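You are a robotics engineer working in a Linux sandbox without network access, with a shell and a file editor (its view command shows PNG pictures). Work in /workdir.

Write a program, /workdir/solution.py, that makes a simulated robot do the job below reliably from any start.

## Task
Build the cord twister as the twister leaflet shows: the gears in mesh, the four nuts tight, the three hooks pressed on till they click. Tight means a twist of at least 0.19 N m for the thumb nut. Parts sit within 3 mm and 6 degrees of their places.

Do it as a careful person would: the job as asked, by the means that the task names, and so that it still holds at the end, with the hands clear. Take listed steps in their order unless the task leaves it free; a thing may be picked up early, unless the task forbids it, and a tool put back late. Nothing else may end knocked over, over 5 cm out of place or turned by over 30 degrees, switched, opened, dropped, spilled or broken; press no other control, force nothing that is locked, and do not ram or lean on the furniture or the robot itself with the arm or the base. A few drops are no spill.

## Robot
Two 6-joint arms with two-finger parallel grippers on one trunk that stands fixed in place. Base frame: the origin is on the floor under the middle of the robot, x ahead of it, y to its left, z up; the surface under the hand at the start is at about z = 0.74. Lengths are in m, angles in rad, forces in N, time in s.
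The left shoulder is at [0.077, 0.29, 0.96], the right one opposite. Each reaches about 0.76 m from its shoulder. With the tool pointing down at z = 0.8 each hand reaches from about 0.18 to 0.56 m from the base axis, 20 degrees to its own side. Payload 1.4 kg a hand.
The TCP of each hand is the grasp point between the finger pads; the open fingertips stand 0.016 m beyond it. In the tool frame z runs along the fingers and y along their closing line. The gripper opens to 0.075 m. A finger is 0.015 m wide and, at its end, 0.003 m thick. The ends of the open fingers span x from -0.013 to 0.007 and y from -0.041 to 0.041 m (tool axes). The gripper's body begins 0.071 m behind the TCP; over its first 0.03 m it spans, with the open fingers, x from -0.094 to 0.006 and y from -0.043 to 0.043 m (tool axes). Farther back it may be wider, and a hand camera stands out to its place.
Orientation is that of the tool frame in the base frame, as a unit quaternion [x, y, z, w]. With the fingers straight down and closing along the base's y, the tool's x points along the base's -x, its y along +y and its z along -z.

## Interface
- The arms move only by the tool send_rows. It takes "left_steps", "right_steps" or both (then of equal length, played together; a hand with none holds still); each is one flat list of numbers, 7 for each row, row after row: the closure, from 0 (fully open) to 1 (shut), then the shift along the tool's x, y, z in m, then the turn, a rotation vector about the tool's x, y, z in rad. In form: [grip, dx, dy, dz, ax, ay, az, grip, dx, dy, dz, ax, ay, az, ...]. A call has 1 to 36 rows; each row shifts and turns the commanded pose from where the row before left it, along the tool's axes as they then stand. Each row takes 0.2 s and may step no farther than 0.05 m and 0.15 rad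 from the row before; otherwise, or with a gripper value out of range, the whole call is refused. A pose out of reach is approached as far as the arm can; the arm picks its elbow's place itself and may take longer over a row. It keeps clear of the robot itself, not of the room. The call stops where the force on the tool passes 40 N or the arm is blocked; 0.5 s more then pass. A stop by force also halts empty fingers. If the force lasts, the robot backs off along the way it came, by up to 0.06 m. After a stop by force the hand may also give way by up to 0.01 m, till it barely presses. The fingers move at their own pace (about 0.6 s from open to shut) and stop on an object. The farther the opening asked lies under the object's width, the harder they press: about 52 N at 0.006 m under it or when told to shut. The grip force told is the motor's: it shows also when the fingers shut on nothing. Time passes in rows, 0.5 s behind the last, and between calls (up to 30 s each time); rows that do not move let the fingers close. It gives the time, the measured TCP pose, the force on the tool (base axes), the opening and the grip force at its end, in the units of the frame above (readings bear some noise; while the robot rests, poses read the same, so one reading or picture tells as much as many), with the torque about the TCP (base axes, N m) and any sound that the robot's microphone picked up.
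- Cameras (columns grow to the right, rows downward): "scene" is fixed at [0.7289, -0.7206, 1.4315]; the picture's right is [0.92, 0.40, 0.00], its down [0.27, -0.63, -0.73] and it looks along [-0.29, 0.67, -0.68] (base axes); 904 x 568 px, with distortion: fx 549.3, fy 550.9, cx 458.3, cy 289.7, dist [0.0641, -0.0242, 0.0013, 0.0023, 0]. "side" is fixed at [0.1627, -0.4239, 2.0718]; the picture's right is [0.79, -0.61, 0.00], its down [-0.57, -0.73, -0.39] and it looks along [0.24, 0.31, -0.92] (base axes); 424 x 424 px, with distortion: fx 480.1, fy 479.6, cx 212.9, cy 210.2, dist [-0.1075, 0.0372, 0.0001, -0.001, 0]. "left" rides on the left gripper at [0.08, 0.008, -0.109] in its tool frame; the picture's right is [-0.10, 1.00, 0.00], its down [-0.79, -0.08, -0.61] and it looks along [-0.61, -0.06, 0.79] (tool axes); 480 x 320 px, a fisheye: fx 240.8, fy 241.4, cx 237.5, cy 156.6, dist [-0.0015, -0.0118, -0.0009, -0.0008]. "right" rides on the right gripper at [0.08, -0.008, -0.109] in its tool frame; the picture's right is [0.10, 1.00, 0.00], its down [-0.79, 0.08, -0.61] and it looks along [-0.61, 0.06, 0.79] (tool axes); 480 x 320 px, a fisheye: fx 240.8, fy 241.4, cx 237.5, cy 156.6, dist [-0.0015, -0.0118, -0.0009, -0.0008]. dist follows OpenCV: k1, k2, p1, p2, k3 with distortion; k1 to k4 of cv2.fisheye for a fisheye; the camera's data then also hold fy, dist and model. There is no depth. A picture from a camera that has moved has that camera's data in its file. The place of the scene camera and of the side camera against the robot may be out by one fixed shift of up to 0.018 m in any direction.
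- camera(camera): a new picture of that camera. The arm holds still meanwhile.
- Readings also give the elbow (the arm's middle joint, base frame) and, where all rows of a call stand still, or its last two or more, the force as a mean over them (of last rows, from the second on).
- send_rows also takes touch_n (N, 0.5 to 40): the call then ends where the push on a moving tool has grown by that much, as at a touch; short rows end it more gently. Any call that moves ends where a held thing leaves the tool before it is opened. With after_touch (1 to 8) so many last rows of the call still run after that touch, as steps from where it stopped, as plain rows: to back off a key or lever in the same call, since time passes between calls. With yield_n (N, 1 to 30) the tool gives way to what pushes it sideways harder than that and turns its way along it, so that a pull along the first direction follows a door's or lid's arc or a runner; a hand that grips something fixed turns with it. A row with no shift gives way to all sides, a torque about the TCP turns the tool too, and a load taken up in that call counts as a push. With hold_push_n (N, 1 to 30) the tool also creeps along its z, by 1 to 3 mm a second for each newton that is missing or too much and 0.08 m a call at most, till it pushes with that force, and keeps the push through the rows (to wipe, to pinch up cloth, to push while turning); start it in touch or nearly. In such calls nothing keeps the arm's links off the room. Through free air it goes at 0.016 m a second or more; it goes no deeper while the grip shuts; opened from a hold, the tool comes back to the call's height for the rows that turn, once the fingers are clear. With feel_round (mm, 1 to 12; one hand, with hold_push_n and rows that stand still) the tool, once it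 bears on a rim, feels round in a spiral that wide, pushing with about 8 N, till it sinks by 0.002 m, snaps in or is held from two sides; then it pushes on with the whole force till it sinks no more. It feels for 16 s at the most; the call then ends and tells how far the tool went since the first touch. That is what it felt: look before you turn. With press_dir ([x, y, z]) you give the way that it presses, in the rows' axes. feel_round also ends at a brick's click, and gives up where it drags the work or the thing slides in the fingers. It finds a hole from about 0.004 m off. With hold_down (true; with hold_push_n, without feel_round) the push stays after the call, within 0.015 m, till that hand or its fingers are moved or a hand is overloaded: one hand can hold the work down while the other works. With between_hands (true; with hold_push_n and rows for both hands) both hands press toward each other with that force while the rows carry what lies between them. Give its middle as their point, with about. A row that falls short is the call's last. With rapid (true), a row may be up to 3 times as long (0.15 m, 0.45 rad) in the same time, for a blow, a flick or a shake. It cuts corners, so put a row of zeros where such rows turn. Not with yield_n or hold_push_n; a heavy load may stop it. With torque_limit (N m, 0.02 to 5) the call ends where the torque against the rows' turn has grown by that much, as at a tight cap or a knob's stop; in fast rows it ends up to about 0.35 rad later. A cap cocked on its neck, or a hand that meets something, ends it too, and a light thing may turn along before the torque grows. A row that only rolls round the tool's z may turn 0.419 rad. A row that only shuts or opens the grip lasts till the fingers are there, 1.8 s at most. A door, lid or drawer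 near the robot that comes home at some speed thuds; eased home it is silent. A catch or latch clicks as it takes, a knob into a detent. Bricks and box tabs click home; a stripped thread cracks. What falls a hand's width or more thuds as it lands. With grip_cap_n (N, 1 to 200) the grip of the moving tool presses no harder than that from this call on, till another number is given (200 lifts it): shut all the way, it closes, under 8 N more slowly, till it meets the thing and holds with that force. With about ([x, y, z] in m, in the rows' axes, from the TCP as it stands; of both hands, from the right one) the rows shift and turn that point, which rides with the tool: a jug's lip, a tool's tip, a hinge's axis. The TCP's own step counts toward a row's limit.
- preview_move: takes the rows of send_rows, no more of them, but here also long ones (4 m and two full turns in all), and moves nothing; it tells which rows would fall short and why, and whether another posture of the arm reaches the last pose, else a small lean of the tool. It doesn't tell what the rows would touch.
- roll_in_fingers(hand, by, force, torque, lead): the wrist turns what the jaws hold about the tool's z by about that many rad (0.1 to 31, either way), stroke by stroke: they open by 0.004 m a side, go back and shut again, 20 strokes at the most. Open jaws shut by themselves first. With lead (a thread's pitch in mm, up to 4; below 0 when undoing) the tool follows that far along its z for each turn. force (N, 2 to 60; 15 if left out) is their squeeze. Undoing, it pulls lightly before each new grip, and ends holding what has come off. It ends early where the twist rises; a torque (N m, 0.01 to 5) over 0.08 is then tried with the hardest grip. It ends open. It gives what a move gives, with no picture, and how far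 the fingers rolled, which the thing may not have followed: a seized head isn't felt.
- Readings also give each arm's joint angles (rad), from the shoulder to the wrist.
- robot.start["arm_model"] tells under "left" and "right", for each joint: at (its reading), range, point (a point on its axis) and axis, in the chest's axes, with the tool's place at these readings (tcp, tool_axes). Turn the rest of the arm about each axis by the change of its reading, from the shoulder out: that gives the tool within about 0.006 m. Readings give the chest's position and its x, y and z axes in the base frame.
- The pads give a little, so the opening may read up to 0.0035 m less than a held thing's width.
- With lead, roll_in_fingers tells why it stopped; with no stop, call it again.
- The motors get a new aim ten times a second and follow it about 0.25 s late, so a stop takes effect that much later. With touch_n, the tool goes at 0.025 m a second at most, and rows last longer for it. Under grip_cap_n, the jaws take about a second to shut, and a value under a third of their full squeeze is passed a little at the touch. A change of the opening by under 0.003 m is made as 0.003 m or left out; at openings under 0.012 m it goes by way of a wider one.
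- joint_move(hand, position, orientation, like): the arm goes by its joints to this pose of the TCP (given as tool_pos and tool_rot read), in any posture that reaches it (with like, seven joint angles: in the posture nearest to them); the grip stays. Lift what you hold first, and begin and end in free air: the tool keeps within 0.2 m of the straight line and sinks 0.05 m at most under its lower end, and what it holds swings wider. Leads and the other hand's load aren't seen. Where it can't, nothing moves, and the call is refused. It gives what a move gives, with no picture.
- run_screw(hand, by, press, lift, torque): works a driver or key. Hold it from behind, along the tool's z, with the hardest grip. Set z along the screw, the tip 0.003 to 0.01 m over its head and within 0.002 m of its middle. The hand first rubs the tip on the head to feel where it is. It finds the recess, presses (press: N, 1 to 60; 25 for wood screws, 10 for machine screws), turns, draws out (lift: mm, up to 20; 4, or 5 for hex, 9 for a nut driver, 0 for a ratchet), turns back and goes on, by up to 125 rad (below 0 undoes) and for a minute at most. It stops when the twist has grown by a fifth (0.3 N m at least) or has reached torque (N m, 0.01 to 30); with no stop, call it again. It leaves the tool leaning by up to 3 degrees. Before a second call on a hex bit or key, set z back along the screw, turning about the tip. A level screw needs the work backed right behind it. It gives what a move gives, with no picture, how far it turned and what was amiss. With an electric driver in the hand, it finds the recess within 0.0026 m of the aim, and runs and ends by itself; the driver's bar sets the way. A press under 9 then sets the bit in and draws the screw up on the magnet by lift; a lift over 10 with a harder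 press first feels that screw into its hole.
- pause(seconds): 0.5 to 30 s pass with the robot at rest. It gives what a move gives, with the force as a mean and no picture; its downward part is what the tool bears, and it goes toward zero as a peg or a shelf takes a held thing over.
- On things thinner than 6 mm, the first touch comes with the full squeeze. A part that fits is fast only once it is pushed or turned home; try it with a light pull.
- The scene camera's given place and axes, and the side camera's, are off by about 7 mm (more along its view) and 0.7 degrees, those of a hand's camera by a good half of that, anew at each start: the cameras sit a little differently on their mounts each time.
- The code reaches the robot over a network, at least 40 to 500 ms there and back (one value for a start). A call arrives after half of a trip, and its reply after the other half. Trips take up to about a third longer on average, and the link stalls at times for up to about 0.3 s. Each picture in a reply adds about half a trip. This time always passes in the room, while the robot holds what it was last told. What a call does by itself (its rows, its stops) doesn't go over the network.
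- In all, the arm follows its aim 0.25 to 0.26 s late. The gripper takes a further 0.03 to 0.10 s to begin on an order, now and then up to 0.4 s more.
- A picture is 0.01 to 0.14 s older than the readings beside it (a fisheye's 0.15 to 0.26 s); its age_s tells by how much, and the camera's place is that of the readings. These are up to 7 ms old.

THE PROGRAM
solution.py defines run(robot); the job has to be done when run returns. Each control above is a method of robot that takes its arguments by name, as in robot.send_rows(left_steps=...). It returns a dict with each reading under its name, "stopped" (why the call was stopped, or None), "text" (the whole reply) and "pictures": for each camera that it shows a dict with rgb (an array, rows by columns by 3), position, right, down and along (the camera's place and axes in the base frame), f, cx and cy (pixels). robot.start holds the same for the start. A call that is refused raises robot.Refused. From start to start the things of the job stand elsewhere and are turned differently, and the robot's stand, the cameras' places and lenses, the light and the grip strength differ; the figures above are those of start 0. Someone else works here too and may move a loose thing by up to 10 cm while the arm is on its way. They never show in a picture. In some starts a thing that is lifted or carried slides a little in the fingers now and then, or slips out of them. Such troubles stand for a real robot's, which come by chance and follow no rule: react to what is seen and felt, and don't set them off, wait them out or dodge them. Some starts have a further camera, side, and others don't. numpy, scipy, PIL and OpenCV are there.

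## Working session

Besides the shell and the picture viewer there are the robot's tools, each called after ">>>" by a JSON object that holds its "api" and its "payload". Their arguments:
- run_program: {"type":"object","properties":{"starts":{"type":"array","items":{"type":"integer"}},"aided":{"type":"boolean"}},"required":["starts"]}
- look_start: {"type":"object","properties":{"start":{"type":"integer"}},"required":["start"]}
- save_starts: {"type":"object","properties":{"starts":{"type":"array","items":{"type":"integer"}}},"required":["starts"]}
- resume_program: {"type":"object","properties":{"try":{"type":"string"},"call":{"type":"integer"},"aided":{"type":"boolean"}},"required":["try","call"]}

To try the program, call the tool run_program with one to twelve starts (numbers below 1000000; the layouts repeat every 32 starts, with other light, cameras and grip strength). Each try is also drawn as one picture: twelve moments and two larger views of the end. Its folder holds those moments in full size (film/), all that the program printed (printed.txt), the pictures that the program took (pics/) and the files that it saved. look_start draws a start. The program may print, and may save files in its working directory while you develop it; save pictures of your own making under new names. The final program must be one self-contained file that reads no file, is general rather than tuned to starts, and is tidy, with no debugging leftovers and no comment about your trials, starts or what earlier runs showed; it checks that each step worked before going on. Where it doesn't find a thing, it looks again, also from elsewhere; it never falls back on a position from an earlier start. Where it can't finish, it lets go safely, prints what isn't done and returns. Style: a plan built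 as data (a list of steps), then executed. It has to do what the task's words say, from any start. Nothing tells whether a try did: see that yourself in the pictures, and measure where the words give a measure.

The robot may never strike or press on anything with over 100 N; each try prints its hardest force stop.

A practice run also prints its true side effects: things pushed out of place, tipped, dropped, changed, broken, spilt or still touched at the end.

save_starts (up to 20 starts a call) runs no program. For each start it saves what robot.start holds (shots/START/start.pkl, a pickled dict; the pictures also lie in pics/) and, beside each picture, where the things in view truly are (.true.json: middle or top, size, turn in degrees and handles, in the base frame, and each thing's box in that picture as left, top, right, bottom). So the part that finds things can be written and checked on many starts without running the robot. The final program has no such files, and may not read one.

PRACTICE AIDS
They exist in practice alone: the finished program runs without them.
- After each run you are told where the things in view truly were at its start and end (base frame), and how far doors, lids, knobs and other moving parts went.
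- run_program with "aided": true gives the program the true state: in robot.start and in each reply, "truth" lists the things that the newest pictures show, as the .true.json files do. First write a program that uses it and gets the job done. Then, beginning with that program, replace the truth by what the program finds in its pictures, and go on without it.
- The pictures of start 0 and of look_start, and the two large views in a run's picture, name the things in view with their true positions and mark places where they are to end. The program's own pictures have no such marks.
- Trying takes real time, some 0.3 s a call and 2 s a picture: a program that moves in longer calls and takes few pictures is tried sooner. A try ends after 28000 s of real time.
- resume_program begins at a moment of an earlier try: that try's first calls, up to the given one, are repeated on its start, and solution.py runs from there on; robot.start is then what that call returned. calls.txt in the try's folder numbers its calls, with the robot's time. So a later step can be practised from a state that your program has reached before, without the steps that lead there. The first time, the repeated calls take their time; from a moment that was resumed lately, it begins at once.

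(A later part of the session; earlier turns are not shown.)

```bash
cd /workdir && cat src/e_vision.py src/f_hand.py src/g_space.py
```

```text
# ---------------------------------------------------------------- pictures

class Shot:
    """One picture with its lens, the camera's pose and the bodies of the hand that took it."""

    def __init__(self, picture):
        self.rgb = np.asarray(picture["rgb"])
        self.focal = np.array([picture["f"], picture.get("fy", picture["f"])], float)
        self.centre = np.array([picture["cx"], picture["cy"]], float)
        self.lens = np.array(picture.get("dist", np.zeros(5)), float)
        self.fisheye = picture.get("model") == "fisheye"
        axes = np.array([picture["right"], picture["down"], picture["along"]], float).T
        self.told = pose(Rotation.from_matrix(axes).as_matrix(), picture["position"])
        self.frame, self.blockers = self.told, []
        self.prepare()

    def prepare(self):
        self.image = cv2.GaussianBlur(self.rgb.astype(np.float32), (0, 0), 0.7)
        across, down = (cv2.Sobel(self.image, cv2.CV_32F, *order, scale=1 / 8) for order in ((1, 0), (0, 1)))
        xx, xy, yy = (across * across).sum(2), (across * down).sum(2), (down * down).sum(2)
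        self.grain = np.sqrt(np.median(xx + yy))
        self.slant = np.dstack([xx - yy, 2 * xy]) / (xx + yy + (3 + 2 * self.grain) ** 2)[..., None]

    @property
    def eye(self):
        return self.frame[:3, 3]

    def from_tool(self):
        """The same shot in the axes of the tool that took it."""
        shot = copy.copy(self)
        shot.frame, shot.blockers = inverse(self.tool) @ self.frame, [Body(self.blockers[0].shape, pose())]
        return shot

    def pixels(self, points):
        local = (np.asarray(points) - self.eye) @ self.frame[:3, :3]
        x, y, z = np.moveaxis(local, -1, 0)
        k = self.lens
        if self.fisheye:
            radius = np.hypot(x, y) + 1e-12
            angle = np.arctan2(radius, z)
            square = np.minimum(angle * angle, 2)
            gain = angle * (1 + square * (k[0] + square * (k[1] + square * (k[2] + square * k[3])))) / radius
            return np.stack([x * gain, y * gain], -1) * self.focal + self.centre
        x, y = x / np.maximum(z, 1e-3), y / np.maximum(z, 1e-3)
        square = np.minimum(x * x + y * y, 1.5)
        gain = 1 + square * (k[0] + square * (k[1] + square * k[4]))
        return np.stack([x * gain + 2 * k[2] * x * y + k[3] * (square + 2 * x * x),
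                         y * gain + 2 * k[3] * x * y + k[2] * (square + 2 * y * y)], -1) * self.focal + self.centre

    def rays(self, pixels):
        matrix = np.array([[self.focal[0], 0, self.centre[0]], [0, self.focal[1], self.centre[1]], [0, 0, 1]])
        straighten = cv2.fisheye.undistortPoints if self.fisheye else cv2.undistortPoints
        flat = straighten(np.array(pixels, float).reshape(-1, 1, 2), matrix, self.lens).reshape(-1, 2)
        return unit(np.c_[flat, np.ones(len(flat))]) @ self.frame[:3, :3].T

    def on_level(self, pixels, z):
        rays = self.rays(pixels)
        return self.eye + rays * ((z - self.eye[2]) / np.minimum(rays[:, 2], -0.02))[:, None]

    def shows(self, points, others=()):
        """Which points are inside the picture and behind neither the hand nor the other bodies."""
        pixels = self.pixels(points)
        seen = ((pixels > 3) & (pixels < np.array(self.rgb.shape[1::-1]) - 4)).all(1)
        if self.fisheye:
            seen &= np.linalg.norm((pixels - self.centre) / self.focal, axis=1) < 1
        for body, grown in [(b, 1.5 * MM) for b in self.blockers] + [(b, -0.2 * MM) for b in others]:
            if seen.any():
                rays, centre = points[seen] - self.eye, body.middle - self.eye
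                along = np.clip(rays @ centre / (rays * rays).sum(1), 0, 1)
                if np.linalg.norm(along[:, None] * rays - centre, axis=1).min() < body.shape.radius + 2 * MM:
                    seen[seen] = ~body.hides(self.eye, points[seen], grown=grown)
        return seen

    def sample(self, pixels, image=None, smooth=cv2.INTER_LINEAR):
        image = self.image if image is None else image
        pixels = np.asarray(pixels, np.float32)
        flat = pixels.reshape(-1, 1, 2) if pixels.ndim < 3 else pixels
        values = cv2.remap(image, flat, None, smooth, borderMode=cv2.BORDER_REPLICATE)
        return values.reshape(pixels.shape[:-1] + image.shape[2:])

    def outline(self, body, others=()):
        """The body's visible edge points, their pixels and edge normals, and the share in view."""
        eye = apply(inverse(body.frame), self.eye)
        local, directions = body.shape.edges(eye)
        facing = ~body.shape.hides(eye, local)
        local, directions = local[facing], directions[facing]
        seen = self.shows(apply(body.frame, local), others)
        local, directions = local[seen], directions[seen]
        pixels = self.pixels(apply(body.frame, local))
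        along = unit(self.pixels(apply(body.frame, local + 1e-4 * directions)) - pixels)
        return local, pixels, np.c_[-along[:, 1], along[:, 0]], seen.mean()

    def agreement(self, pixels, normals):
        """Per edge point, from 1 on an edge that runs the right way to -1 on one that runs across."""
        double = np.c_[normals[:, 0] ** 2 - normals[:, 1] ** 2, 2 * normals[:, 0] * normals[:, 1]]
        return (self.sample(pixels, self.slant) * double).sum(-1)

    def nearest_edges(self, pixels, normals, sigma):
        """Offsets to the likeliest edge along each normal, and how much each one counts."""
        steps = np.arange(-np.ceil(2.5 * sigma) - 0.5, np.ceil(2.5 * sigma) + 0.51, 0.5)
        lines = pixels[:, None] + steps[:, None] * normals[:, None]
        along = np.c_[normals[:, 1], -normals[:, 0]][:, None]
        colour = sum(self.sample(lines + k * along, smooth=cv2.INTER_CUBIC) for k in (-1, 0, 1)) / 3
        slope, steps = np.linalg.norm(colour[:, 2:] - colour[:, :-2], axis=2), steps[1:-1]
        peak = (slope[:, 1:-1] >= slope[:, :-2]) & (slope[:, 1:-1] > slope[:, 2:])
        score = peak * np.minimum(slope[:, 1:-1], 25) * np.exp(-0.5 * (steps[1:-1] / sigma) ** 2)
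        row, best = np.arange(len(pixels)), score.argmax(1) + 1
        before, top, after = slope[row, best - 1], slope[row, best], slope[row, best + 1]
        offsets = steps[best] + np.clip(0.25 * (before - after) / np.minimum(before - 2 * top + after, -1e-6), -1, 1)
        return offsets, (score.max(1) > 0) * np.clip((top - 1 - self.grain) / 8, 0, 1)

    def match(self, body, others=()):
        """How well the body's outline lies on edges of the picture (0 to 1), and the share in view."""
        _, pixels, normals, share = self.outline(body, others)
        if len(pixels) < 8:
            return 0.0, 0.0
        offsets, weights = self.nearest_edges(pixels, normals, 1.0)
        straight = self.agreement(pixels + offsets[:, None] * normals, normals)
        return float(np.mean(weights * np.exp(-(offsets / 1.1) ** 2) * np.clip(straight * 2, 0, 1))), share

    def slide(self, body, others=()):
        """The body moved across the line of sight, within its doubt, to where its outline fits best."""
        _, pixels, normals, _ = self.outline(body, others)
        middle = body.middle
        _, gain = jacobian(lambda step: self.pixels(middle + step), np.zeros(3))
        blur = gain @ body.doubt[:3, :3] @ gain.T + np.eye(2)
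        reach = np.minimum(np.ceil(3 * np.sqrt(np.diag(blur))), 30)
        if len(pixels) < 8:
            return body.frame
        shifts = np.stack(grid(*[np.arange(-r, r + 1) for r in reach]), -1)
        thin = slice(None, None, 1 + len(pixels) // 200)
        score = self.agreement(pixels[thin] + shifts[:, None], normals[thin]).mean(1)
        score -= 0.012 * (shifts @ np.linalg.inv(blur) * shifts).sum(1)
        return shifted(body.frame, body.doubt[:3, :3] @ gain.T @ np.linalg.solve(blur - 0.99 * np.eye(2), shifts[score.argmax()]))


def fit(body, shots, others=(), start=None, sigmas=(2.5, 1.8, 1.3, 1.0, 1.0), noise=1.2):
    """The body's pose and doubt after matching its edges in the shots, weighed against what was known."""
    moved = Body(body.shape, body.frame if start is None else start)
    known = np.linalg.inv(body.doubt)
    normal = known
    for sigma in sigmas:
        found = []
        for shot in shots:
            local, pixels, normals, _ = shot.outline(moved, others)
            if len(local) >= 8:
                offsets, weights = shot.nearest_edges(pixels, normals, sigma)
                targets = pixels + offsets[:, None] * normals
                weights = weights * np.clip(0.3 + 1.5 * shot.agreement(targets, normals), 0.05, 1)
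                found.append((shot, local, normals, targets, weights))
        for _ in range(2):
            normal, pull = known, known @ difference(moved.frame, body.frame)
            for shot, local, normals, targets, weights in found:
                points = apply(moved.frame, local)
                miss, slope = jacobian(lambda s: ((shot.pixels(points + s) - targets) * normals).sum(1), np.zeros(3))
                slope = np.c_[slope, np.cross(points - moved.frame[:3, 3], slope)]
                weights = weights / (1 + (miss / (0.5 * sigma)) ** 2) / noise ** 2
                normal, pull = normal + slope.T @ (weights[:, None] * slope), pull + slope.T @ (weights * miss)
            moved.frame = nudged(moved.frame, -np.linalg.solve(normal, pull))
    moved.doubt = np.linalg.inv(normal)
    return moved


def track(body, shot, others=()):
    """Follows a body into a new shot. Gives the body, how well it matches, and the share in view."""
    tries = [fit(body, [shot], others, start) for start in (body.frame, shot.slide(body, others))]
    scores = [shot.match(found, others) for found in tries]
    best = int(scores[1][0] > scores[0][0] + 0.02)
    return tries[best], *scores[best]


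# ---------------------------------------------------------------- hand

FINGER_BACK = np.array([(-7.2, 0, 16), (-17.7, 0, 5), (-27.2, 0, -10), (-36.6, 0, -25), (-46.9, 0, -40)])
FINGER_OUTSIDE = np.array([(6.3, 2.3, 16), (6.8, 4.2, 3), (6.7, 6.6, -10), (8.4, 9.4, -22), (8.6, 14.7, -35),
                           (9.0, 20.3, -50)])
# Cross sections of a finger: z, then from and to in x, then its thickness.
FINGER_CUTS = np.array([(16, -7, 6.5, 3), (3, -17, 7, 4.8), (-10, -27, 7, 7.2), (-22, -35, 8, 10), (-40, -49, 9, 18),
                        (-55, -72, 9, 23), (-71, -94, 9, 25)])
OPENING = 75 * MM


def hand_shape(width):
    """Fingers and palm, as they block the hand camera's view."""
    hulls = [box((-94, -46, -105), (9, 46, -66))]
    for side, (a, b) in itertools.product((1, -1), ((0, 2), (2, 3), (3, 6))):
        hulls.append([(x, side * (width / MM / 2 + y), z) for z, back, front, thick in FINGER_CUTS[[a, b]]
                      for x in (back, front) for y in (0.6, thick)])
    return Shape(hulls=hulls)


@functools.lru_cache(maxsize=64)
def hand_balls(width):
    """Balls (x, y, z, radius) that fill the fingers, the palm and the wrist."""
    balls = []
    for z in (14.5, 11, 7, 3, -2, -7, -13, -20, -28, -38, -49, -61):
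        back, front, thick = (np.interp(-z, -FINGER_CUTS[:, 0], FINGER_CUTS[:, k]) for k in (1, 2, 3))
        radius = thick / 2
        count = int(np.ceil((front - back - thick) / max(3.5, 1.3 * radius))) + 1
        balls += [(x, side * (width / MM / 2 + radius), z, radius)
                  for x in np.linspace(back + radius, front - radius, count) for side in (1, -1)]
    balls += [(x, y, -84, 16) for x in np.linspace(-80, -8, 5) for y in np.linspace(-34, 34, 5)]
    balls += [(-44, 0, z, 36) for z in (-120, -150, -180)] + [(-44, 0, -225, 48), (-95, 0, -168, 40)]
    return np.array(balls) * MM


def camera_balls(camera):
    """Balls that fill the hand camera and its rod."""
    lens = camera[:3, 3] / MM
    housing = lens - 4 * camera[:3, 2]
    balls = [(*(housing + camera[:3, :3] @ corner), 8) for corner in box((-6, -6, -6), (6, 6, 6))]
    balls += [(*(lens + share * (np.array([-44, 0, -112]) - lens)), 6) for share in np.linspace(0.12, 0.75, 9)]
    return np.array(balls) * MM


class Hand:
    """Moves one arm. Its public poses are true ones; the motors' readings differ by the joint offsets."""

    def __init__(self, robot, side):
        start = robot.start
        self.robot, self.side = robot, side
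        self.arm = Arm(start["arm_model"][side], np.array(start["chest position"]))
        self.told_mount = inverse(self.arm.start) @ Shot(start["pictures"][side]).told
        self.mount, self.offsets, self.stand = self.told_mount, np.zeros(6), np.zeros(3)
        self.command, self.adrift = self.arm.start, 0
        self.gap, self.load = OPENING, None
        self.note(start)

    def note(self, reply):
        self.reply = reply
        self.reading = pose(Rotation.from_quat(reply[self.side + "_tool_rot"]).as_matrix(),
                            reply[self.side + "_tool_pos"])
        self.width = reply[self.side + "_grip_width"]
        self.force = np.array(reply[self.side + "_contact_force"])

    def true(self, reading):
        return self.frame_at(self.arm.joints(reading))

    def joints(self, frame):
        return self.arm.joints(shifted(frame, -self.stand)) - self.offsets

    def frame_at(self, joints):
        return shifted(self.arm.forward(joints + self.offsets), self.stand)

    def margin(self, frame):
        return self.arm.margin(self.joints(frame))

    def balls(self, width, load=None):
        """Balls that fill the hand and the load, a body in the tool's axes."""
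        balls = np.vstack([hand_balls(width), camera_balls(self.mount)])
        if load is None:
            return balls
        skin = apply(load.frame, np.vstack([load.shape.bulk.skin, load.shape.marks[::8, :3]]))
        return np.vstack([balls, np.c_[skin, np.zeros(len(skin))]])

    @property
    def frame(self):
        return self.true(self.reading)

    @property
    def aim(self):
        return self.true(self.command)

    def rows(self, frames, gaps, stride, twist):
        """Rows that take the command through the frames, none longer than stride or twist."""
        rows, command = [], self.command
        for target, gap in zip(self.arm.forward(self.joints(np.array(frames))), gaps):
            step = difference(target, command)
            count = int(np.ceil(max(np.linalg.norm(step[:3]) / stride, np.linalg.norm(step[3:]) / twist, 1e-9)))
            for _ in range(count):
                local = command[:3, :3].T @ step.reshape(2, 3).T / count
                command = nudged(command, step / count)
                rows.append(([float(np.clip(1 - gap / OPENING, 0, 1)), *local.T.ravel().tolist()], command))
        return rows

    def play(self, frames, gaps=None, rest=0, stride=0.045, twist=0.14, **options):
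        """Commands the frames in turn and rests for some rows. Gives why it stopped early, if it did."""
        frames = list(frames) + [frames[-1]] * rest
        gaps = list(np.broadcast_to(self.gap if gaps is None else gaps, len(frames) - rest))
        rows = self.rows(frames, gaps + gaps[-1:] * rest, stride, twist)
        for first in range(0, len(rows), 36):
            chunk = rows[first:first + 36]
            reply = self.robot.send_rows(**{self.side + "_steps": [x for row, _ in chunk for x in row]}, **options)
            self.note(reply)
            self.command, self.gap = chunk[-1][1], (1 - chunk[-1][0][0]) * OPENING
            if reply["stopped"]:
                self.command, self.adrift = self.reading, 3
                return reply["stopped"]
        return None

    def go(self, frames, rest=0, **options):
        """Moves through free air."""
        stopped = self.play(frames, rest=rest, **options)
        if stopped:
            raise Trouble(f"the {self.side} hand was stopped: {stopped}")

    def settle(self, target, within=0.5 * MM, tries=4):
        """Corrects for the joints' friction till the hand is at the target."""
        for _ in range(tries):
            miss = difference(target, self.frame)
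            if np.linalg.norm(miss[:3]) < within and np.linalg.norm(miss[3:]) < 12 * within:
                break
            self.go([nudged(self.aim, miss)], rest=1)

    def set_gap(self, gap, **options):
        self.go([self.aim], gaps=gap, **options)

    def look(self):
        shot = Shot(self.robot.camera(camera=self.side)["pictures"][self.side])
        shot.hand, shot.width, shot.reading = self, self.width, shot.told @ inverse(self.told_mount)
        self.place_shot(shot)
        return shot

    def place_shot(self, shot):
        shot.tool = self.true(shot.reading)
        shot.frame = shot.tool @ self.mount
        shot.blockers = [Body(hand_shape(shot.width), shot.tool)]


def find_mount(hand, shots):
    """The camera's true place on the hand, and its doubt, from the outline of the dark fingers."""
    def outline(shot, mount):
        shot.frame = mount
        marks, inward = [], []
        for side in (1, -1):
            for line, way in ((FINGER_BACK, side), (FINGER_OUTSIDE, -side)):
                if line is FINGER_OUTSIDE or shot.width > 30 * MM:
                    marks.append(path_marks((line + (0, shot.width / MM / 2 + 0.6, 0)) * (1, side, 1), 2.5))
                    inward += [way] * len(marks[-1])
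        points, directions = np.vstack(marks)[:, :3] * MM, np.vstack(marks)[:, 3:]
        pixels = shot.pixels(points)
        along = unit(shot.pixels(points + 1e-4 * directions) - pixels)
        normals = np.c_[-along[:, 1], along[:, 0]]
        return points, pixels, normals * (np.sign(normals[:, 0]) * inward)[:, None]

    def darkening(shot, pixels, normals, half):
        return (shot.sample(pixels - half * normals) - shot.sample(pixels + half * normals)).mean(-1)

    shifts = np.stack(grid(np.arange(-24, 25.0), np.arange(-24, 25.0)), -1)
    score = 0
    for shot in shots:
        _, pixels, normals = outline(shot, hand.told_mount)
        score = score + darkening(shot, pixels + shifts[:, None], normals, 3).clip(-30, 30).mean(1)
    sideways = -shifts[score.argmax()] / shots[0].focal * np.linalg.norm(hand.told_mount[:3, 3])
    mount = shifted(hand.told_mount, hand.told_mount[:3, :2] @ sideways)
    known = np.linalg.inv(spread(4 * MM, 0.35 * DEG))
    for sigma in (5, 4, 3, 2, 1.5, 1, 1):
        normal, pull = known, known @ difference(mount, hand.told_mount)
        for shot in shots:
            points, pixels, normals = outline(shot, mount)
            steps = np.arange(-2 * sigma, 2 * sigma + 0.01, 0.1)
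            contrast = darkening(shot, pixels + steps[:, None, None] * normals, normals, 0.8)
            best = (contrast * np.exp(-0.1 * (steps / sigma) ** 2)[:, None]).argmax(0)
            targets = pixels + steps[best, None] * normals

            def misses(step):
                shot.frame = nudged(mount, step)
                return ((shot.pixels(points) - targets) * normals).sum(1)

            miss, slope = jacobian(misses, np.zeros(6))
            weights = np.clip(contrast.max(0) / 12 - 0.2, 0, 1) / (1 + (miss / (0.6 * sigma)) ** 2) / len(shots)
            normal, pull = normal + slope.T @ (weights[:, None] * slope), pull + slope.T @ (weights * miss)
        mount = nudged(mount, -np.linalg.solve(normal, pull))
    return mount, np.linalg.inv(normal)


# ---------------------------------------------------------------- free space

def between(start, goal, count):
    return nudged(start, np.linspace(0, 1, count + 1)[:, None] * difference(goal, start))


def lengths(path, place, spin):
    """The lengths of a path's pieces, in units of place metres or spin radians, whichever is more."""
    steps = difference(path[1:], path[:-1])
    return np.maximum(np.linalg.norm(steps[:, :3], axis=1) / place, np.linalg.norm(steps[:, 3:], axis=1) / spin)


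def clearance(balls, frames, bodies):
    """For each frame, the least gap between the balls that ride on it and the bodies."""
    points = apply(frames, balls[:, :3])
    low, high = points.min((0, 1)), points.max((0, 1))
    least = np.full(len(frames), 0.05)
    for body in bodies:
        if np.linalg.norm(body.middle - np.clip(body.middle, low, high)) < body.shape.radius + 0.1:
            near = body.distance(frames[:, :3, 3], 0.35) < 0.35
            gaps = body.distance(points[near], 0.1) - balls[:, 3]
            least[near] = np.minimum(least[near], gaps.min(1, initial=1))
    return least


def route(hand, start, goal, bodies, room=20 * MM):
    """Waypoints from start to goal that keep the hand and its load off the bodies; None if there are none."""
    balls = hand.balls(max(hand.gap, hand.width), hand.load)

    def allowed(frames):
        return np.clip(hand.joints(frames), hand.arm.low, hand.arm.high)

    def raised(frames, level):
        lowest = (apply(frames, balls[:, :3])[..., 2] - balls[:, 3]).min(1)
        return hand.frame_at(allowed(shifted(frames, np.outer(np.maximum(level - lowest, 0), UP))))

    for level in (0, 0.79, 0.82, 0.855, 0.89, 0.92, 0.95):
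        ends = raised(np.array([start, goal]), level)
        first, last = allowed(ends)
        middle = raised(hand.frame_at(np.linspace(first, last, 3 + int(abs(last - first).max() / 0.025))), level)
        rise, sink = (between(a, b, 1 + int(lengths(np.array([a, b]), 8 * MM, 0.04)[0]))
                      for a, b in ((start, middle[0]), (middle[-1], goal)))
        path = np.concatenate([rise[:-1], middle, sink[1:]])
        gaps = clearance(balls, path, bodies)
        way = np.r_[0, np.cumsum(lengths(path, 1, 10))]
        needed = np.minimum(room, np.minimum(gaps[0] + 0.1 * way, gaps[-1] + 0.1 * (way[-1] - way)))
        if np.all(gaps > needed - 2 * MM):
            beats = np.r_[0, np.cumsum(lengths(path, np.clip(gaps[1:], 0.012, 0.043), 0.135))]
            at = np.interp(np.linspace(0, beats[-1], 2 + int(beats[-1])), beats, np.arange(len(path)))[1:]
            piece = np.minimum(at.astype(int), len(path) - 2)
            return nudged(path[piece], (at - piece)[:, None] * difference(path[piece + 1], path[piece]))
    return None


def viewpoints(hand, target, bodies, distances, tilts=range(-20, 51, 10), sways=range(-75, 76, 15), leans=(17,)):
    """Tool poses in free air from which the hand camera sees the target ahead of the fingers."""
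    sway, tilt, distance, lean = grid(np.radians(sways), np.radians(tilts), distances, np.radians(leans))
    axes = tool_axes(heading(target - hand.arm.root) + sway, tilt)
    sight = np.stack([-np.sin(lean), 0 * lean, np.cos(lean)], -1)
    frames = pose(axes, target - (axes @ (distance[:, None] * sight + hand.mount[:3, 3])[..., None])[..., 0])
    frames = frames[hand.margin(frames) > 0.08]
    return frames[clearance(hand.balls(OPENING, hand.load), frames, bodies) > 25 * MM] if len(frames) else frames
```

```bash
cd /workdir && cat src/h_calibrate.py src/i_grasp.py src/k_cell.py src/m_handle.py
```

```text
# ---------------------------------------------------------------- calibration

def find_base(shot):
    """The base as this shot alone places it, found by its brown bushes on green; None if it is not seen."""
    red, green, blue = np.moveaxis(shot.image, -1, 0)
    brown = ((red - green) / (red + green + blue + 20) > 0.05) & (red > 1.3 * blue)
    plate = (green > 1.08 * red) & (green > 0.92 * blue)
    count, labels, stats, centres = cv2.connectedComponentsWithStats(brown.astype(np.uint8))
    spots = []
    for k in range(1, count):
        if 12 < stats[k, 4] < 1500:
            inner, outer = (cv2.dilate(np.uint8(labels == k), np.ones((n, n), np.uint8)) for n in (5, 9))
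            if plate[outer > inner].mean() > 0.4:
                spots.append(centres[k])
    if len(spots) < 4:
        return None
    spots = shot.on_level(spots, PLATE_LEVEL + 8 * MM)
    found = []
    for centre in spots:
        arms = spots[np.argsort(np.linalg.norm(spots - centre, axis=1))[1:4]] - centre
        star = np.mean(np.exp(3j * heading(arms)))
        if abs(star) > 0.8 and np.all(abs(np.linalg.norm(arms, axis=1) - SHAFT_CIRCLE * MM) < 10 * MM):
            for yaw in np.angle(star) / 3 + np.radians([0, 120, 240]):
                guess = pose(about("z", yaw), [*centre[:2], PLATE_LEVEL])
                rough = Body(BASE, guess, spread(10 * MM, 3 * DEG))
                body = fit(rough, [shot], sigmas=(5, 4, 3, 2, 1.5, 1, 1))
                found.append((shot.match(body)[0], body))
    score, body = max(found, key=lambda entry: entry[0], default=(0, None))
    return body if score > 0.3 else None


def calibrate(hands, views, base):
    """Finds the joint offsets, the camera mounts and the base's pose that agree with all views of the base.

    views holds, for each hand, pairs of a shot and the base's pose and doubt as that shot placed it.
    """
    mounts = [find_mount(hand, [shot for shot, _ in seen]) for hand, seen in zip(hands, views)]
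    records = []
    for hand, seen in zip(hands, views):
        for shot, body in seen:
            hand.place_shot(shot)
            doubt = body.doubt + spread(0.5 * MM, 0.12 * DEG)
            records.append((hand, hand.arm.joints(shot.reading), inverse(shot.frame) @ body.frame,
                            np.linalg.cholesky(np.linalg.inv(doubt)).T))

    def adopt(x):
        for hand, (mount, _), own in zip(hands, mounts, x[4:].reshape(2, 15)):
            hand.offsets, hand.stand, hand.mount = own[:6], own[6:9], nudged(mount, own[9:])
        return nudged(base.frame, [*x[:3], 0, 0, x[3]])

    def view_misses(x):
        frame = adopt(x)
        return np.array([weight @ difference(hand.frame_at(joints) @ hand.mount @ seen, frame)
                         for hand, joints, seen, weight in records])

    arm_doubt = np.diag(np.r_[np.radians([0.6, 0.8, 0.8, 2.5, 2.5, 2.5]), 8 * MM, 2 * MM, 1 * MM] ** 2)
    known = np.linalg.inv(block_diag(np.diag(np.r_[0.1, 0.1, 0.3 * MM, 1] ** 2),
                                     arm_doubt, mounts[0][1], arm_doubt, mounts[1][1]))
    x = np.zeros(len(known))
    for scale in (100, 30, 10, 5, 4, 4):
        misses, slopes = jacobian(view_misses, x)
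        weights = 1 / (1 + (misses ** 2).sum(1) / scale ** 2)
        x = x - np.linalg.solve(known + np.einsum("v,vij,vik->jk", weights, slopes, slopes),
                                known @ x + np.einsum("v,vij,vi->j", weights, slopes, misses))
    return Body(BASE, adopt(x), spread(0.7 * MM, 0.15 * DEG)), np.linalg.norm(view_misses(x), axis=1)


def consensus(bases):
    """The upright pose that most sightings of the base agree on."""
    frames = np.array([body.frame for body in bases])
    yaws = heading(frames[:, :3, 0])
    yaw = yaws[abs(wrap(yaws[:, None] - yaws)).sum(1).argmin()]
    alike = abs(wrap(yaws - yaw)) < 10 * DEG
    place = [*np.median(frames[alike, :2, 3], 0), PLATE_LEVEL]
    return Body(BASE, pose(about("z", yaw + np.median(wrap(yaws[alike] - yaw))), place))

# ---------------------------------------------------------------- grasps

SPARE_GAP = 10 * MM
FLIPPED = about("x", np.pi)


def pad_contact(points):
    """Which points (x, y, z in the tool's axes) lie between the finger pads."""
    x, z = points[..., 0] / MM, points[..., 2] / MM
    return (z < 15.5) & (z > -14) & (x < 6) & (x > np.interp(-z, -FINGER_CUTS[:, 0], FINGER_CUTS[:, 1]) + 1)


class Kind:
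    """A kind of part.

    holds are the round sections (bottom, top, diameter) that the fingers may pinch. rests maps the tilts at which
    it may be let go on the bench to the tilts at which it then lies. teeth is how often its outline repeats in a
    turn, if its turn matters. flips tells that both ends are alike.
    """

    def __init__(self, name, shape, holds, rests, teeth=0, flips=False):
        self.name, self.shape, self.rests, self.teeth, self.flips = name, shape, rests, teeth, flips
        tables = [self.pinches(*np.array(hold) * MM) for hold in holds]
        self.grasps, self.widths, self.flaws = (np.concatenate(column) for column in zip(*tables))

    def pinches(self, bottom, top, width):
        """Tool poses in the part's axes that close along its y, with their widths and what each lacks in hold."""
        pads = np.array([(-4, 0, 0), (-2, 0, 5), (0, 0, 9), (0, 0, 12.5)]) * MM
        heights = np.linspace(bottom + 2 * MM, top - 2 * MM, 2 + int((top - bottom) / (7 * MM)))
        tilt, pad, height = grid(np.radians(np.arange(-180, 180, 5)), np.arange(len(pads)), heights)
        axes = tool_axes(0, tilt)
        grasps = pose(axes, np.outer(height, UP) - (axes @ pads[pad][..., None])[..., 0])
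        line = apply(inverse(grasps), np.outer(np.arange(bottom + 0.25 * MM, top, 0.5 * MM), UP))
        errors = 1.5 * MM * np.array([(1, 0, 0), (-1, 0, 0), (0, 0, 1), (0, 0, -1)])
        contact = np.min([pad_contact(line + error).sum(1) for error in errors], 0) * 0.5 * MM
        free = clearance(hand_balls(width + 4 * MM), grasps, [Body(self.shape, pose())])
        good = (contact > 1.9 * MM) & (free > 1.5 * MM)
        flaws = 1.5 * np.clip(1 - contact / (10 * MM), 0, 1) ** 2 + 0.5 * (pad == 3) + 0.1 * (pad == 2)
        return grasps[good], np.full(good.sum(), width), flaws[good]


class Stances:
    """The ways in which the hands can hold a part at any of the given frames, each with a cost.

    The costs first count reach and height alone; check adds the nearness of obstacles.
    """

    def __init__(self, hands, kind, frames, grasps, widths):
        self.hands, self.kind, self.frames = hands, kind, frames
        rise = frames[:, 2, :3] @ grasps[:, :3, [0, 2]].transpose(2, 1, 0)
        at, grasp = np.nonzero((rise[1] < -0.15) & (rise[0] < 0.7) & (abs(frames[:, 2, 1:2]) < 0.55))
        floors = np.minimum(apply(frames, kind.shape.skin)[..., 2].min(1), MAT_LEVEL).clip(TABLE_LEVEL)
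        columns = []
        for k, hand in enumerate(hands):
            balls = hand.balls(20 * MM)
            balls = balls[ConvexHull(balls[:, :3]).vertices]
            for piece in np.array_split(np.arange(len(at)), 1 + len(at) // 20000):
                tools = frames[at[piece]] @ grasps[grasp[piece]]
                margin = hand.margin(tools)
                heights = tools[:, 2, 3:] + tools[:, 2, :3] @ balls[:, :3].T - balls[:, 3]
                room = np.minimum(heights.min(1) - TABLE_LEVEL, heights[:, balls[:, 2] > 0].min(1) - floors[at[piece]])
                good = (margin > 0.02) & (room > LEAST_ROOM)
                tools, piece = tools[good], piece[good]
                cost = (np.clip(1 - margin[good] / 0.4, 0, 1) ** 2 + 0.6 * (1 + tools[:, 2, 2])
                        + 2 * abs(tools[:, 2, 1]) + 0.05 * abs(hand.joints(tools)[:, 5]))
                columns.append((np.full(len(piece), k), at[piece], grasp[piece], tools, cost, crowding(room[good])))
        self.hand, self.at, self.grasp, self.tools, self.plain, crowded = map(np.concatenate, zip(*columns))
        self.widths, self.cost = widths[self.grasp], self.plain + crowded
        self.checked, self.ways = np.zeros(len(self.cost), bool), np.tile(UP, (len(self.cost), 1))

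    def check(self, chosen, obstacles):
        """Finds the way in and out of the chosen stances, straight up or along the fingers, and their true costs."""
        own = [Body(self.kind.shape, pose())]
        for k, width in set(zip(self.hand[chosen], self.widths[chosen])):
            these = chosen[(self.hand[chosen] == k) & (self.widths[chosen] == width)]
            hand, tools = self.hands[k], self.tools[these]
            balls, bodies = hand.balls(width + SPARE_GAP), obstacles(hand)
            to_part = inverse(self.frames[self.at[these]])

            def scrapes(ways):
                return np.any([clearance(balls, to_part @ shifted(tools, s * MM * ways), own) < 1.5 * MM
                               for s in (6, 14, 24)], 0)

            ways = np.where(scrapes(UP)[:, None], -tools[:, :3, 2], UP)
            path = [tools, shifted(tools, 15 * MM * UP), shifted(tools, HOVER * ways)]
            room = np.min([clearance(balls, frames, bodies) - extra * MM for frames, extra in zip(path, (0, 1, 3))], 0)
            blocked = (room < LEAST_ROOM) | scrapes(ways) | (hand.margin(path[2]) < 0.01)
            self.cost[these] = np.where(blocked, np.inf, self.plain[these] + crowding(room))
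            self.checked[these], self.ways[these] = True, ways


HOVER, LEAST_ROOM = 35 * MM, 1.5 * MM


def crowding(room):
    return 2 * np.clip(1 - room / (6 * MM), 0, 1) ** 2


def spins(frame, start=0.0):
    return frame @ pose(about("z", start + np.radians(np.arange(0, 360, 10))))


def resting_frames(kind, spot):
    """Frames in which the part may be let go on the spot, and a label of the pose that each one ends in."""
    frames, labels = [], []
    for (tilt, rest), sign, yaw in itertools.product(kind.rests.items(), (1, -1), range(0, 360, 20)):
        if tilt or sign > 0:
            axes = about("z", yaw * DEG) @ about("y", sign * tilt * DEG)
            middle, lowest = axes @ kind.shape.middle, (kind.shape.skin @ axes[2]).min()
            frames.append(pose(axes, spot - [middle[0], middle[1], lowest]))
            labels.append((*spot, rest, (yaw + 90 - 90 * sign) % 360 if rest % 180 else 0))
    return frames, labels


class Move:
    """One pick and put: the hand, its pose and way out at either end, and the part's frame at the far end."""

    def __init__(self, part, stances, pick, put, final, cost):
        self.hand, self.width = stances.hands[stances.hand[pick]], stances.widths[pick]
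        self.pick, self.put, self.final, self.cost = stances.tools[pick], stances.tools[put], final, cost
        self.pick_way, self.put_way = stances.ways[pick], stances.ways[put]
        self.goal = self.put @ inverse(self.pick) @ part.frame


def plan_move(hands, part, goals, spots, obstacles):
    """The first move of the cheapest chain that takes the part to a goal, setting it down on spots if need be.

    goals are pairs of a frame and a cost. The search runs over poses of the part and grasps, linked by stances.
    """
    kind, axes = part.kind, part.frame[:3, :3]
    level = np.arctan2(-axes[2, 1], -axes[2, 0]) if abs(axes[2, 2]) < 0.99 else 0.0
    ends = [(frame, cost) for frame, cost in goals] + [(flipped(f, kind), cost) for f, cost in goals if kind.flips]
    frames = [spins(frame, level) for frame in [part.frame] + [frame for frame, _ in ends]]
    extra = np.repeat([0] + [cost for _, cost in ends], 36)
    places = [0] * 36 + [1] * 36 * len(ends)
    phases = list(np.arange(len(places)) % (36 // np.gcd(36, kind.teeth))) if part.meshes else [0] * len(places)
    names = {}
    for spot in spots:
        resting, labels = resting_frames(kind, spot)
        frames.append(np.array(resting).reshape(-1, 4, 4))
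        places += [names.setdefault(label, 2 + len(names)) for label in labels]
    stances = Stances(hands, kind, np.concatenate(frames), kind.grasps, kind.widths)
    padding = np.zeros(len(places) - len(extra), int)
    place, extra, phase = (np.r_[column, padding][stances.at] for column in (places, extra, phases))
    _, grasp = np.unique((phase * 2 + stances.hand) * len(kind.grasps) + stances.grasp, return_inverse=True)
    flaws = kind.flaws[stances.grasp]

    def least(index, values):
        found = np.full(max(len(names) + 2, index.max(initial=0) + 1), np.inf)
        np.minimum.at(found, index, values)
        return found

    def spread_from(source, leave, arrive):
        """Least costs from the source pose to each stance's pose and grasp."""
        at_pose = np.where(np.arange(len(names) + 2) == source, 0, np.inf)
        for _ in range(3 if spots else 1):
            in_hand = least(grasp, at_pose[place] + leave)
            at_pose = np.minimum(at_pose, least(place, in_hand[grasp] + arrive))
        return at_pose[place], in_hand[grasp]

    for _ in range(200):
        picks = np.where(place == 1, np.inf, stances.cost + flaws + 3 * (place > 1))
        puts = np.where(place == 0, np.inf, stances.cost + extra)
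        before_pick, before_put = spread_from(0, picks, puts)
        after_put, after_pick = spread_from(1, puts, picks)
        through = np.minimum(before_pick + picks + after_pick, before_put + puts + after_put)
        best = through.min(initial=np.inf)
        if np.isinf(best):
            return None
        if np.all(stances.checked[through < best + 1e-6]):
            pick = np.where(place == 0, picks + after_pick, np.inf).argmin()
            put = np.where(grasp == grasp[pick], puts + after_put, np.inf).argmin()
            return Move(part, stances, pick, put, place[put] == 1, best)
        waiting = np.flatnonzero(~stances.checked & np.isfinite(through))
        stances.check(waiting[np.argsort(through[waiting])[:150]], obstacles)
    return None


def flipped(frame, kind):
    return frame @ pose(FLIPPED, 2 * kind.shape.middle[2] * UP)


DRIVE = Kind("drive gear", DRIVE_GEAR, [(43.2, 54.5, 15.8), (54.5, 68, 7.4), (34, 43.2, 53.5)], {54: 54, 40: 54, 70: 54},
             teeth=20)
PINION = Kind("small gear", SMALL_GEAR, [(20.8, 32.2, 15.8), (32.2, 50, 7.4)], {39: 39, 55: 39}, teeth=12)
SLEEVE = Kind("spacer", SPACER, [(0, 35.5, 15.8)], {0: 0, 90: 90, 180: 180}, flips=True)
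THUMB_NUT = Kind("thumb nut", NUT, [(6, 14, 24.8)], {0: 0, 12: 0, 50: 50, 65: 50, 90: 90, 100: 90})
STRAND_HOOK = Kind("hook", HOOK, [(0, 17, 17.4)], {0: 0, 12: 0, 90: 90})
LID = Kind("cover", COVER, [(4, 22.5, 21.6)], {0: 0}, teeth=1)


class Part(Body):
    """A part of the kit. seen_from is the hand and the joints at its last sighting."""

    def __init__(self, kind, frame, doubt):
        super().__init__(kind.shape, frame, doubt)
        self.kind, self.seen_from, self.fitted, self.meshes = kind, None, False, kind in (PINION, LID)

# ---------------------------------------------------------------- the work cell

class Cell:
    """The two hands and what is known about the bench."""

    def __init__(self, robot):
        self.robot = robot
        self.hands = [Hand(robot, "left"), Hand(robot, "right")]
        self.fixtures = [Body(STAND, pose()), Body(TABLE, pose(place=(0.4, 0, PLATE_LEVEL)))]
        self.base, self.parts, self.survey = None, [], []

    def obstacles(self, hand, skip=()):
        other = self.hands[hand is self.hands[0]]
        idle = Body(IDLE_HAND, other.frame)
        return [b for b in self.fixtures + self.parts + [idle] if not any(b is s for s in skip)]

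    def rest_pose(self, hand):
        return pose(tool_axes(0.5 * np.sign(hand.arm.root[1]), 0), hand.arm.root * [0, 1.42, 0] + [0.28, 0, 0.98])

    def travel(self, hand, goal, rest=2):
        """Takes the hand through free air to the goal, with the other one out of the way."""
        other = self.hands[hand is self.hands[0]]
        if np.linalg.norm(difference(other.aim, self.rest_pose(other))[:3]) > 0.02:
            self.park(other)
        self.move(hand, goal, rest)

    def park(self, hand):
        self.move(hand, self.rest_pose(hand), 1)

    def move(self, hand, goal, rest):
        path = route(hand, hand.aim, goal, self.obstacles(hand))
        if path is None:
            raise Trouble(f"the {hand.side} hand finds no free way")
        hand.go(path, rest=rest)

    def look_from(self, hand, frame):
        self.travel(hand, frame, rest=3)
        return hand.look()

    def overview(self, stations):
        """Pictures of the bench from camera stations (x, y on the hand's own side, tilt)."""
        shots = []
        for hand in self.hands:
            for x, y, tilt in stations:
                eye = np.array([x, y * np.sign(hand.arm.root[1]), 1.06])
                axes = tool_axes(0.3 * heading(eye - hand.arm.root), tilt * DEG)
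                shots.append(self.look_from(hand, pose(axes, eye - axes @ hand.mount[:3, 3])))
        self.survey += shots
        return shots

    def set_base(self, base):
        self.base = base
        self.fixtures[1:] = [base] + [Body(shape, base.frame) for shape in (TABLE, MAT, STOPS, RACK, RAILS, LEAFLET)]

    def find_station(self):
        """Finds the base and calibrates both arms on it."""
        for stations in OVERVIEWS:
            found = [body for body in map(find_base, self.overview(stations)) if body]
            if found:
                break
        else:
            raise Trouble("the base is nowhere to be seen")
        self.set_base(consensus(found))
        views = [self.base_views(hand) for hand in self.hands[::-1]][::-1]
        base, misses = calibrate(self.hands, views, consensus([body for seen in views for _, body in seen]))
        if np.median(misses) > 8:
            raise Trouble("the views of the base do not agree")
        self.set_base(base)
        for shot in self.survey:
            shot.hand.place_shot(shot)

    def base_views(self, hand, count=7):
        frames = viewpoints(hand, self.base.frame[:3, 3], self.obstacles(hand), (0.21, 0.25, 0.3), leans=(17, 22))
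        frames = frames[frames[:, 2, 3] > 0.87]
        joints, chosen = hand.joints(frames), [int(frames[:, 2, 2].argmin())]
        while len(chosen) < 2 * count:
            chosen.append(int(np.linalg.norm(joints[:, None] - joints[chosen], axis=2).min(1).argmax()))
        seen = []
        for k in sorted(chosen[:count], key=lambda k: joints[k, 5]) + chosen[count:]:
            if len(seen) < count:
                self.survey.append(self.look_from(hand, frames[k]))
                body = find_base(self.survey[-1])
                seen += [(self.survey[-1], body)] if body else []
        if len(seen) < 4:
            raise Trouble(f"the {hand.side} camera does not make out the base")
        return seen


IDLE_HAND = Shape(hulls=[box((-110, -50, -290), (20, 50, 16)), box((0, -25, -130), (100, 25, -90))])
OVERVIEWS = [[(0.22, 0.38, -12), (0.42, 0.40, 12), (0.42, 0.12, 12), (0.22, 0.12, -12)],
             [(0.25, 0.25, -10), (0.33, 0.50, 0), (0.46, 0.27, 22), (0.33, 0.02, 5)]]

# ---------------------------------------------------------------- picking and placing

def carried(tool, old, new, teeth=0):
    """The tool pose that stands to a round part at the frame new as it stood to it at the frame old."""
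    rotation = turn(align(old[:3, 2], new[:3, 2]))
    if teeth:
        spin = heading(new[:3, :3].T @ rotation @ old[:3, 0])
        rotation = turn(-wrap(spin, 2 * np.pi / teeth) * new[:3, 2]) @ rotation
    return pose(rotation, new[:3, 3] - rotation @ old[:3, 3]) @ tool


class Handler(Cell):
    """Picks parts up and sets them down, watching them with the hand cameras."""

    def others(self, part):
        return [b for b in self.fixtures[1:] + self.parts if b is not part and b.frame is not None]

    def sight(self, hand, part, shot=None):
        """Brings the part's pose up to date from a new picture. Gives how well it matched and the share in view."""
        shot = shot or hand.look()
        joints = hand.arm.joints(shot.reading)
        same_hand = part.seen_from is not None and part.seen_from[0] is hand
        drift = min(0.4 + 2.5 * np.linalg.norm(joints - part.seen_from[1]), 3) if same_hand else 3
        blurred = Body(part.shape, part.frame, part.doubt + spread(drift * MM * np.array([1, 1, 0.6]), drift * 0.2 * DEG))
        body, score, share = track(blurred, shot, self.others(part))
        if score > 0.25:
            part.frame, part.doubt, part.seen_from = body.frame, body.doubt, (hand, joints)
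        return score, share

    def pick(self, part, move):
        hand, planned = move.hand, part.frame
        teeth = part.kind.teeth * part.meshes

        def grasp():
            return carried(move.pick, planned, part.frame, teeth)

        hand.gap = move.width + SPARE_GAP
        self.travel(hand, shifted(grasp(), HOVER * move.pick_way), rest=3)
        self.sight(hand, part)
        hand.go([shifted(grasp(), s * MM * move.pick_way) for s in (28, 20, 12, 5, 0)], rest=2)
        hand.settle(grasp(), 1.0 * MM)
        self.sight(hand, part)
        hand.settle(grasp(), 0.8 * MM)
        before = inverse(hand.frame) @ part.frame
        hand.set_gap(0, rest=2)
        if abs(hand.width + 1.5 * MM - move.width) > 3 * MM:
            raise Trouble(f"the fingers closed to {hand.width / MM:.0f} mm on the {part.kind.name}")
        self.take(hand, part, before)
        hand.go([shifted(hand.aim, s * MM * UP) for s in (4, 10, 20, 35)], rest=3)
        self.inspect(hand)

    def take(self, hand, part, frame):
        """Notes the part as held. The pads centre it and bring its axis into their plane."""
        axis = frame[:3, 2] * [1, 0, 1]
        nearest = frame[:3, 3] - frame[:3, 2] * (frame[:3, 3] @ frame[:3, 2])
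        frame = shifted(swung(frame, nearest, align(frame[:3, 2], axis)), [0, -nearest[1], 0])
        spin = np.outer(unit(axis), unit(axis)) * ((3 if part.kind.teeth else 20) * DEG) ** 2
        doubt = spread(np.array([0.8, 0.3, 0.8]) * MM, np.array([0.5, 1.0, 0.5]) * DEG) + block_diag(np.zeros((3, 3)), spin)
        hand.load, hand.part = Body(part.shape, frame, doubt), part
        self.parts.remove(part)

    def inspect(self, hand, shot=None):
        """Brings the pose of the held part in the fingers up to date."""
        shot = shot or hand.look()
        load = hand.load
        blurred = Body(load.shape, load.frame, load.doubt + spread(np.array([0.3, 0.05, 0.3]) * MM, 0.3 * DEG))
        others = [Body(b.shape, inverse(shot.tool) @ b.frame) for b in self.others(None)]
        body, score, share = track(blurred, shot.from_tool(), others)
        if score > 0.25:
            hand.load = body
        return score, share

    def release(self, hand, way):
        part = hand.part
        part.frame, part.seen_from = hand.frame @ hand.load.frame, None
        part.doubt = spread(1.5 * MM, 2 * DEG)
        hand.load = hand.part = None
        self.parts.append(part)
        hand.set_gap(hand.width + 1.5 * MM + SPARE_GAP, rest=1)
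        hand.go([shifted(hand.aim, s * MM * way) for s in (6, 14, 24, 35)], rest=3)

    def sight_base(self, hand, shot):
        """The shift of the base, as this shot shows it, from where the hand's calibration has it."""
        held = [Body(hand.load.shape, shot.tool @ hand.load.frame)] if hand.load else []
        guess = Body(BASE, self.base.frame, spread(1.5 * MM, 0.4 * DEG))
        body, score, share = track(guess, shot, self.others(self.base) + held)
        return body.frame @ inverse(self.base.frame) if score > 0.25 else pose()

    def line_up(self, hand, goal, tool, height):
        """Holds the part the height above the goal, on its axis. Gives the tool pose that would seat it."""
        teeth = hand.part.kind.teeth * hand.part.meshes
        for _ in range(4):
            shot = hand.look()
            self.inspect(hand, shot)
            seat = carried(tool, tool @ hand.load.frame, self.sight_base(hand, shot) @ goal, teeth)
            miss = difference(shifted(seat, height * UP), hand.frame)
            hand.settle(shifted(seat, height * UP), 0.4 * MM)
            if np.linalg.norm(miss[:3]) < 4 * MM and np.linalg.norm(miss[3:]) < 2 * DEG:
                break
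        return seat
```

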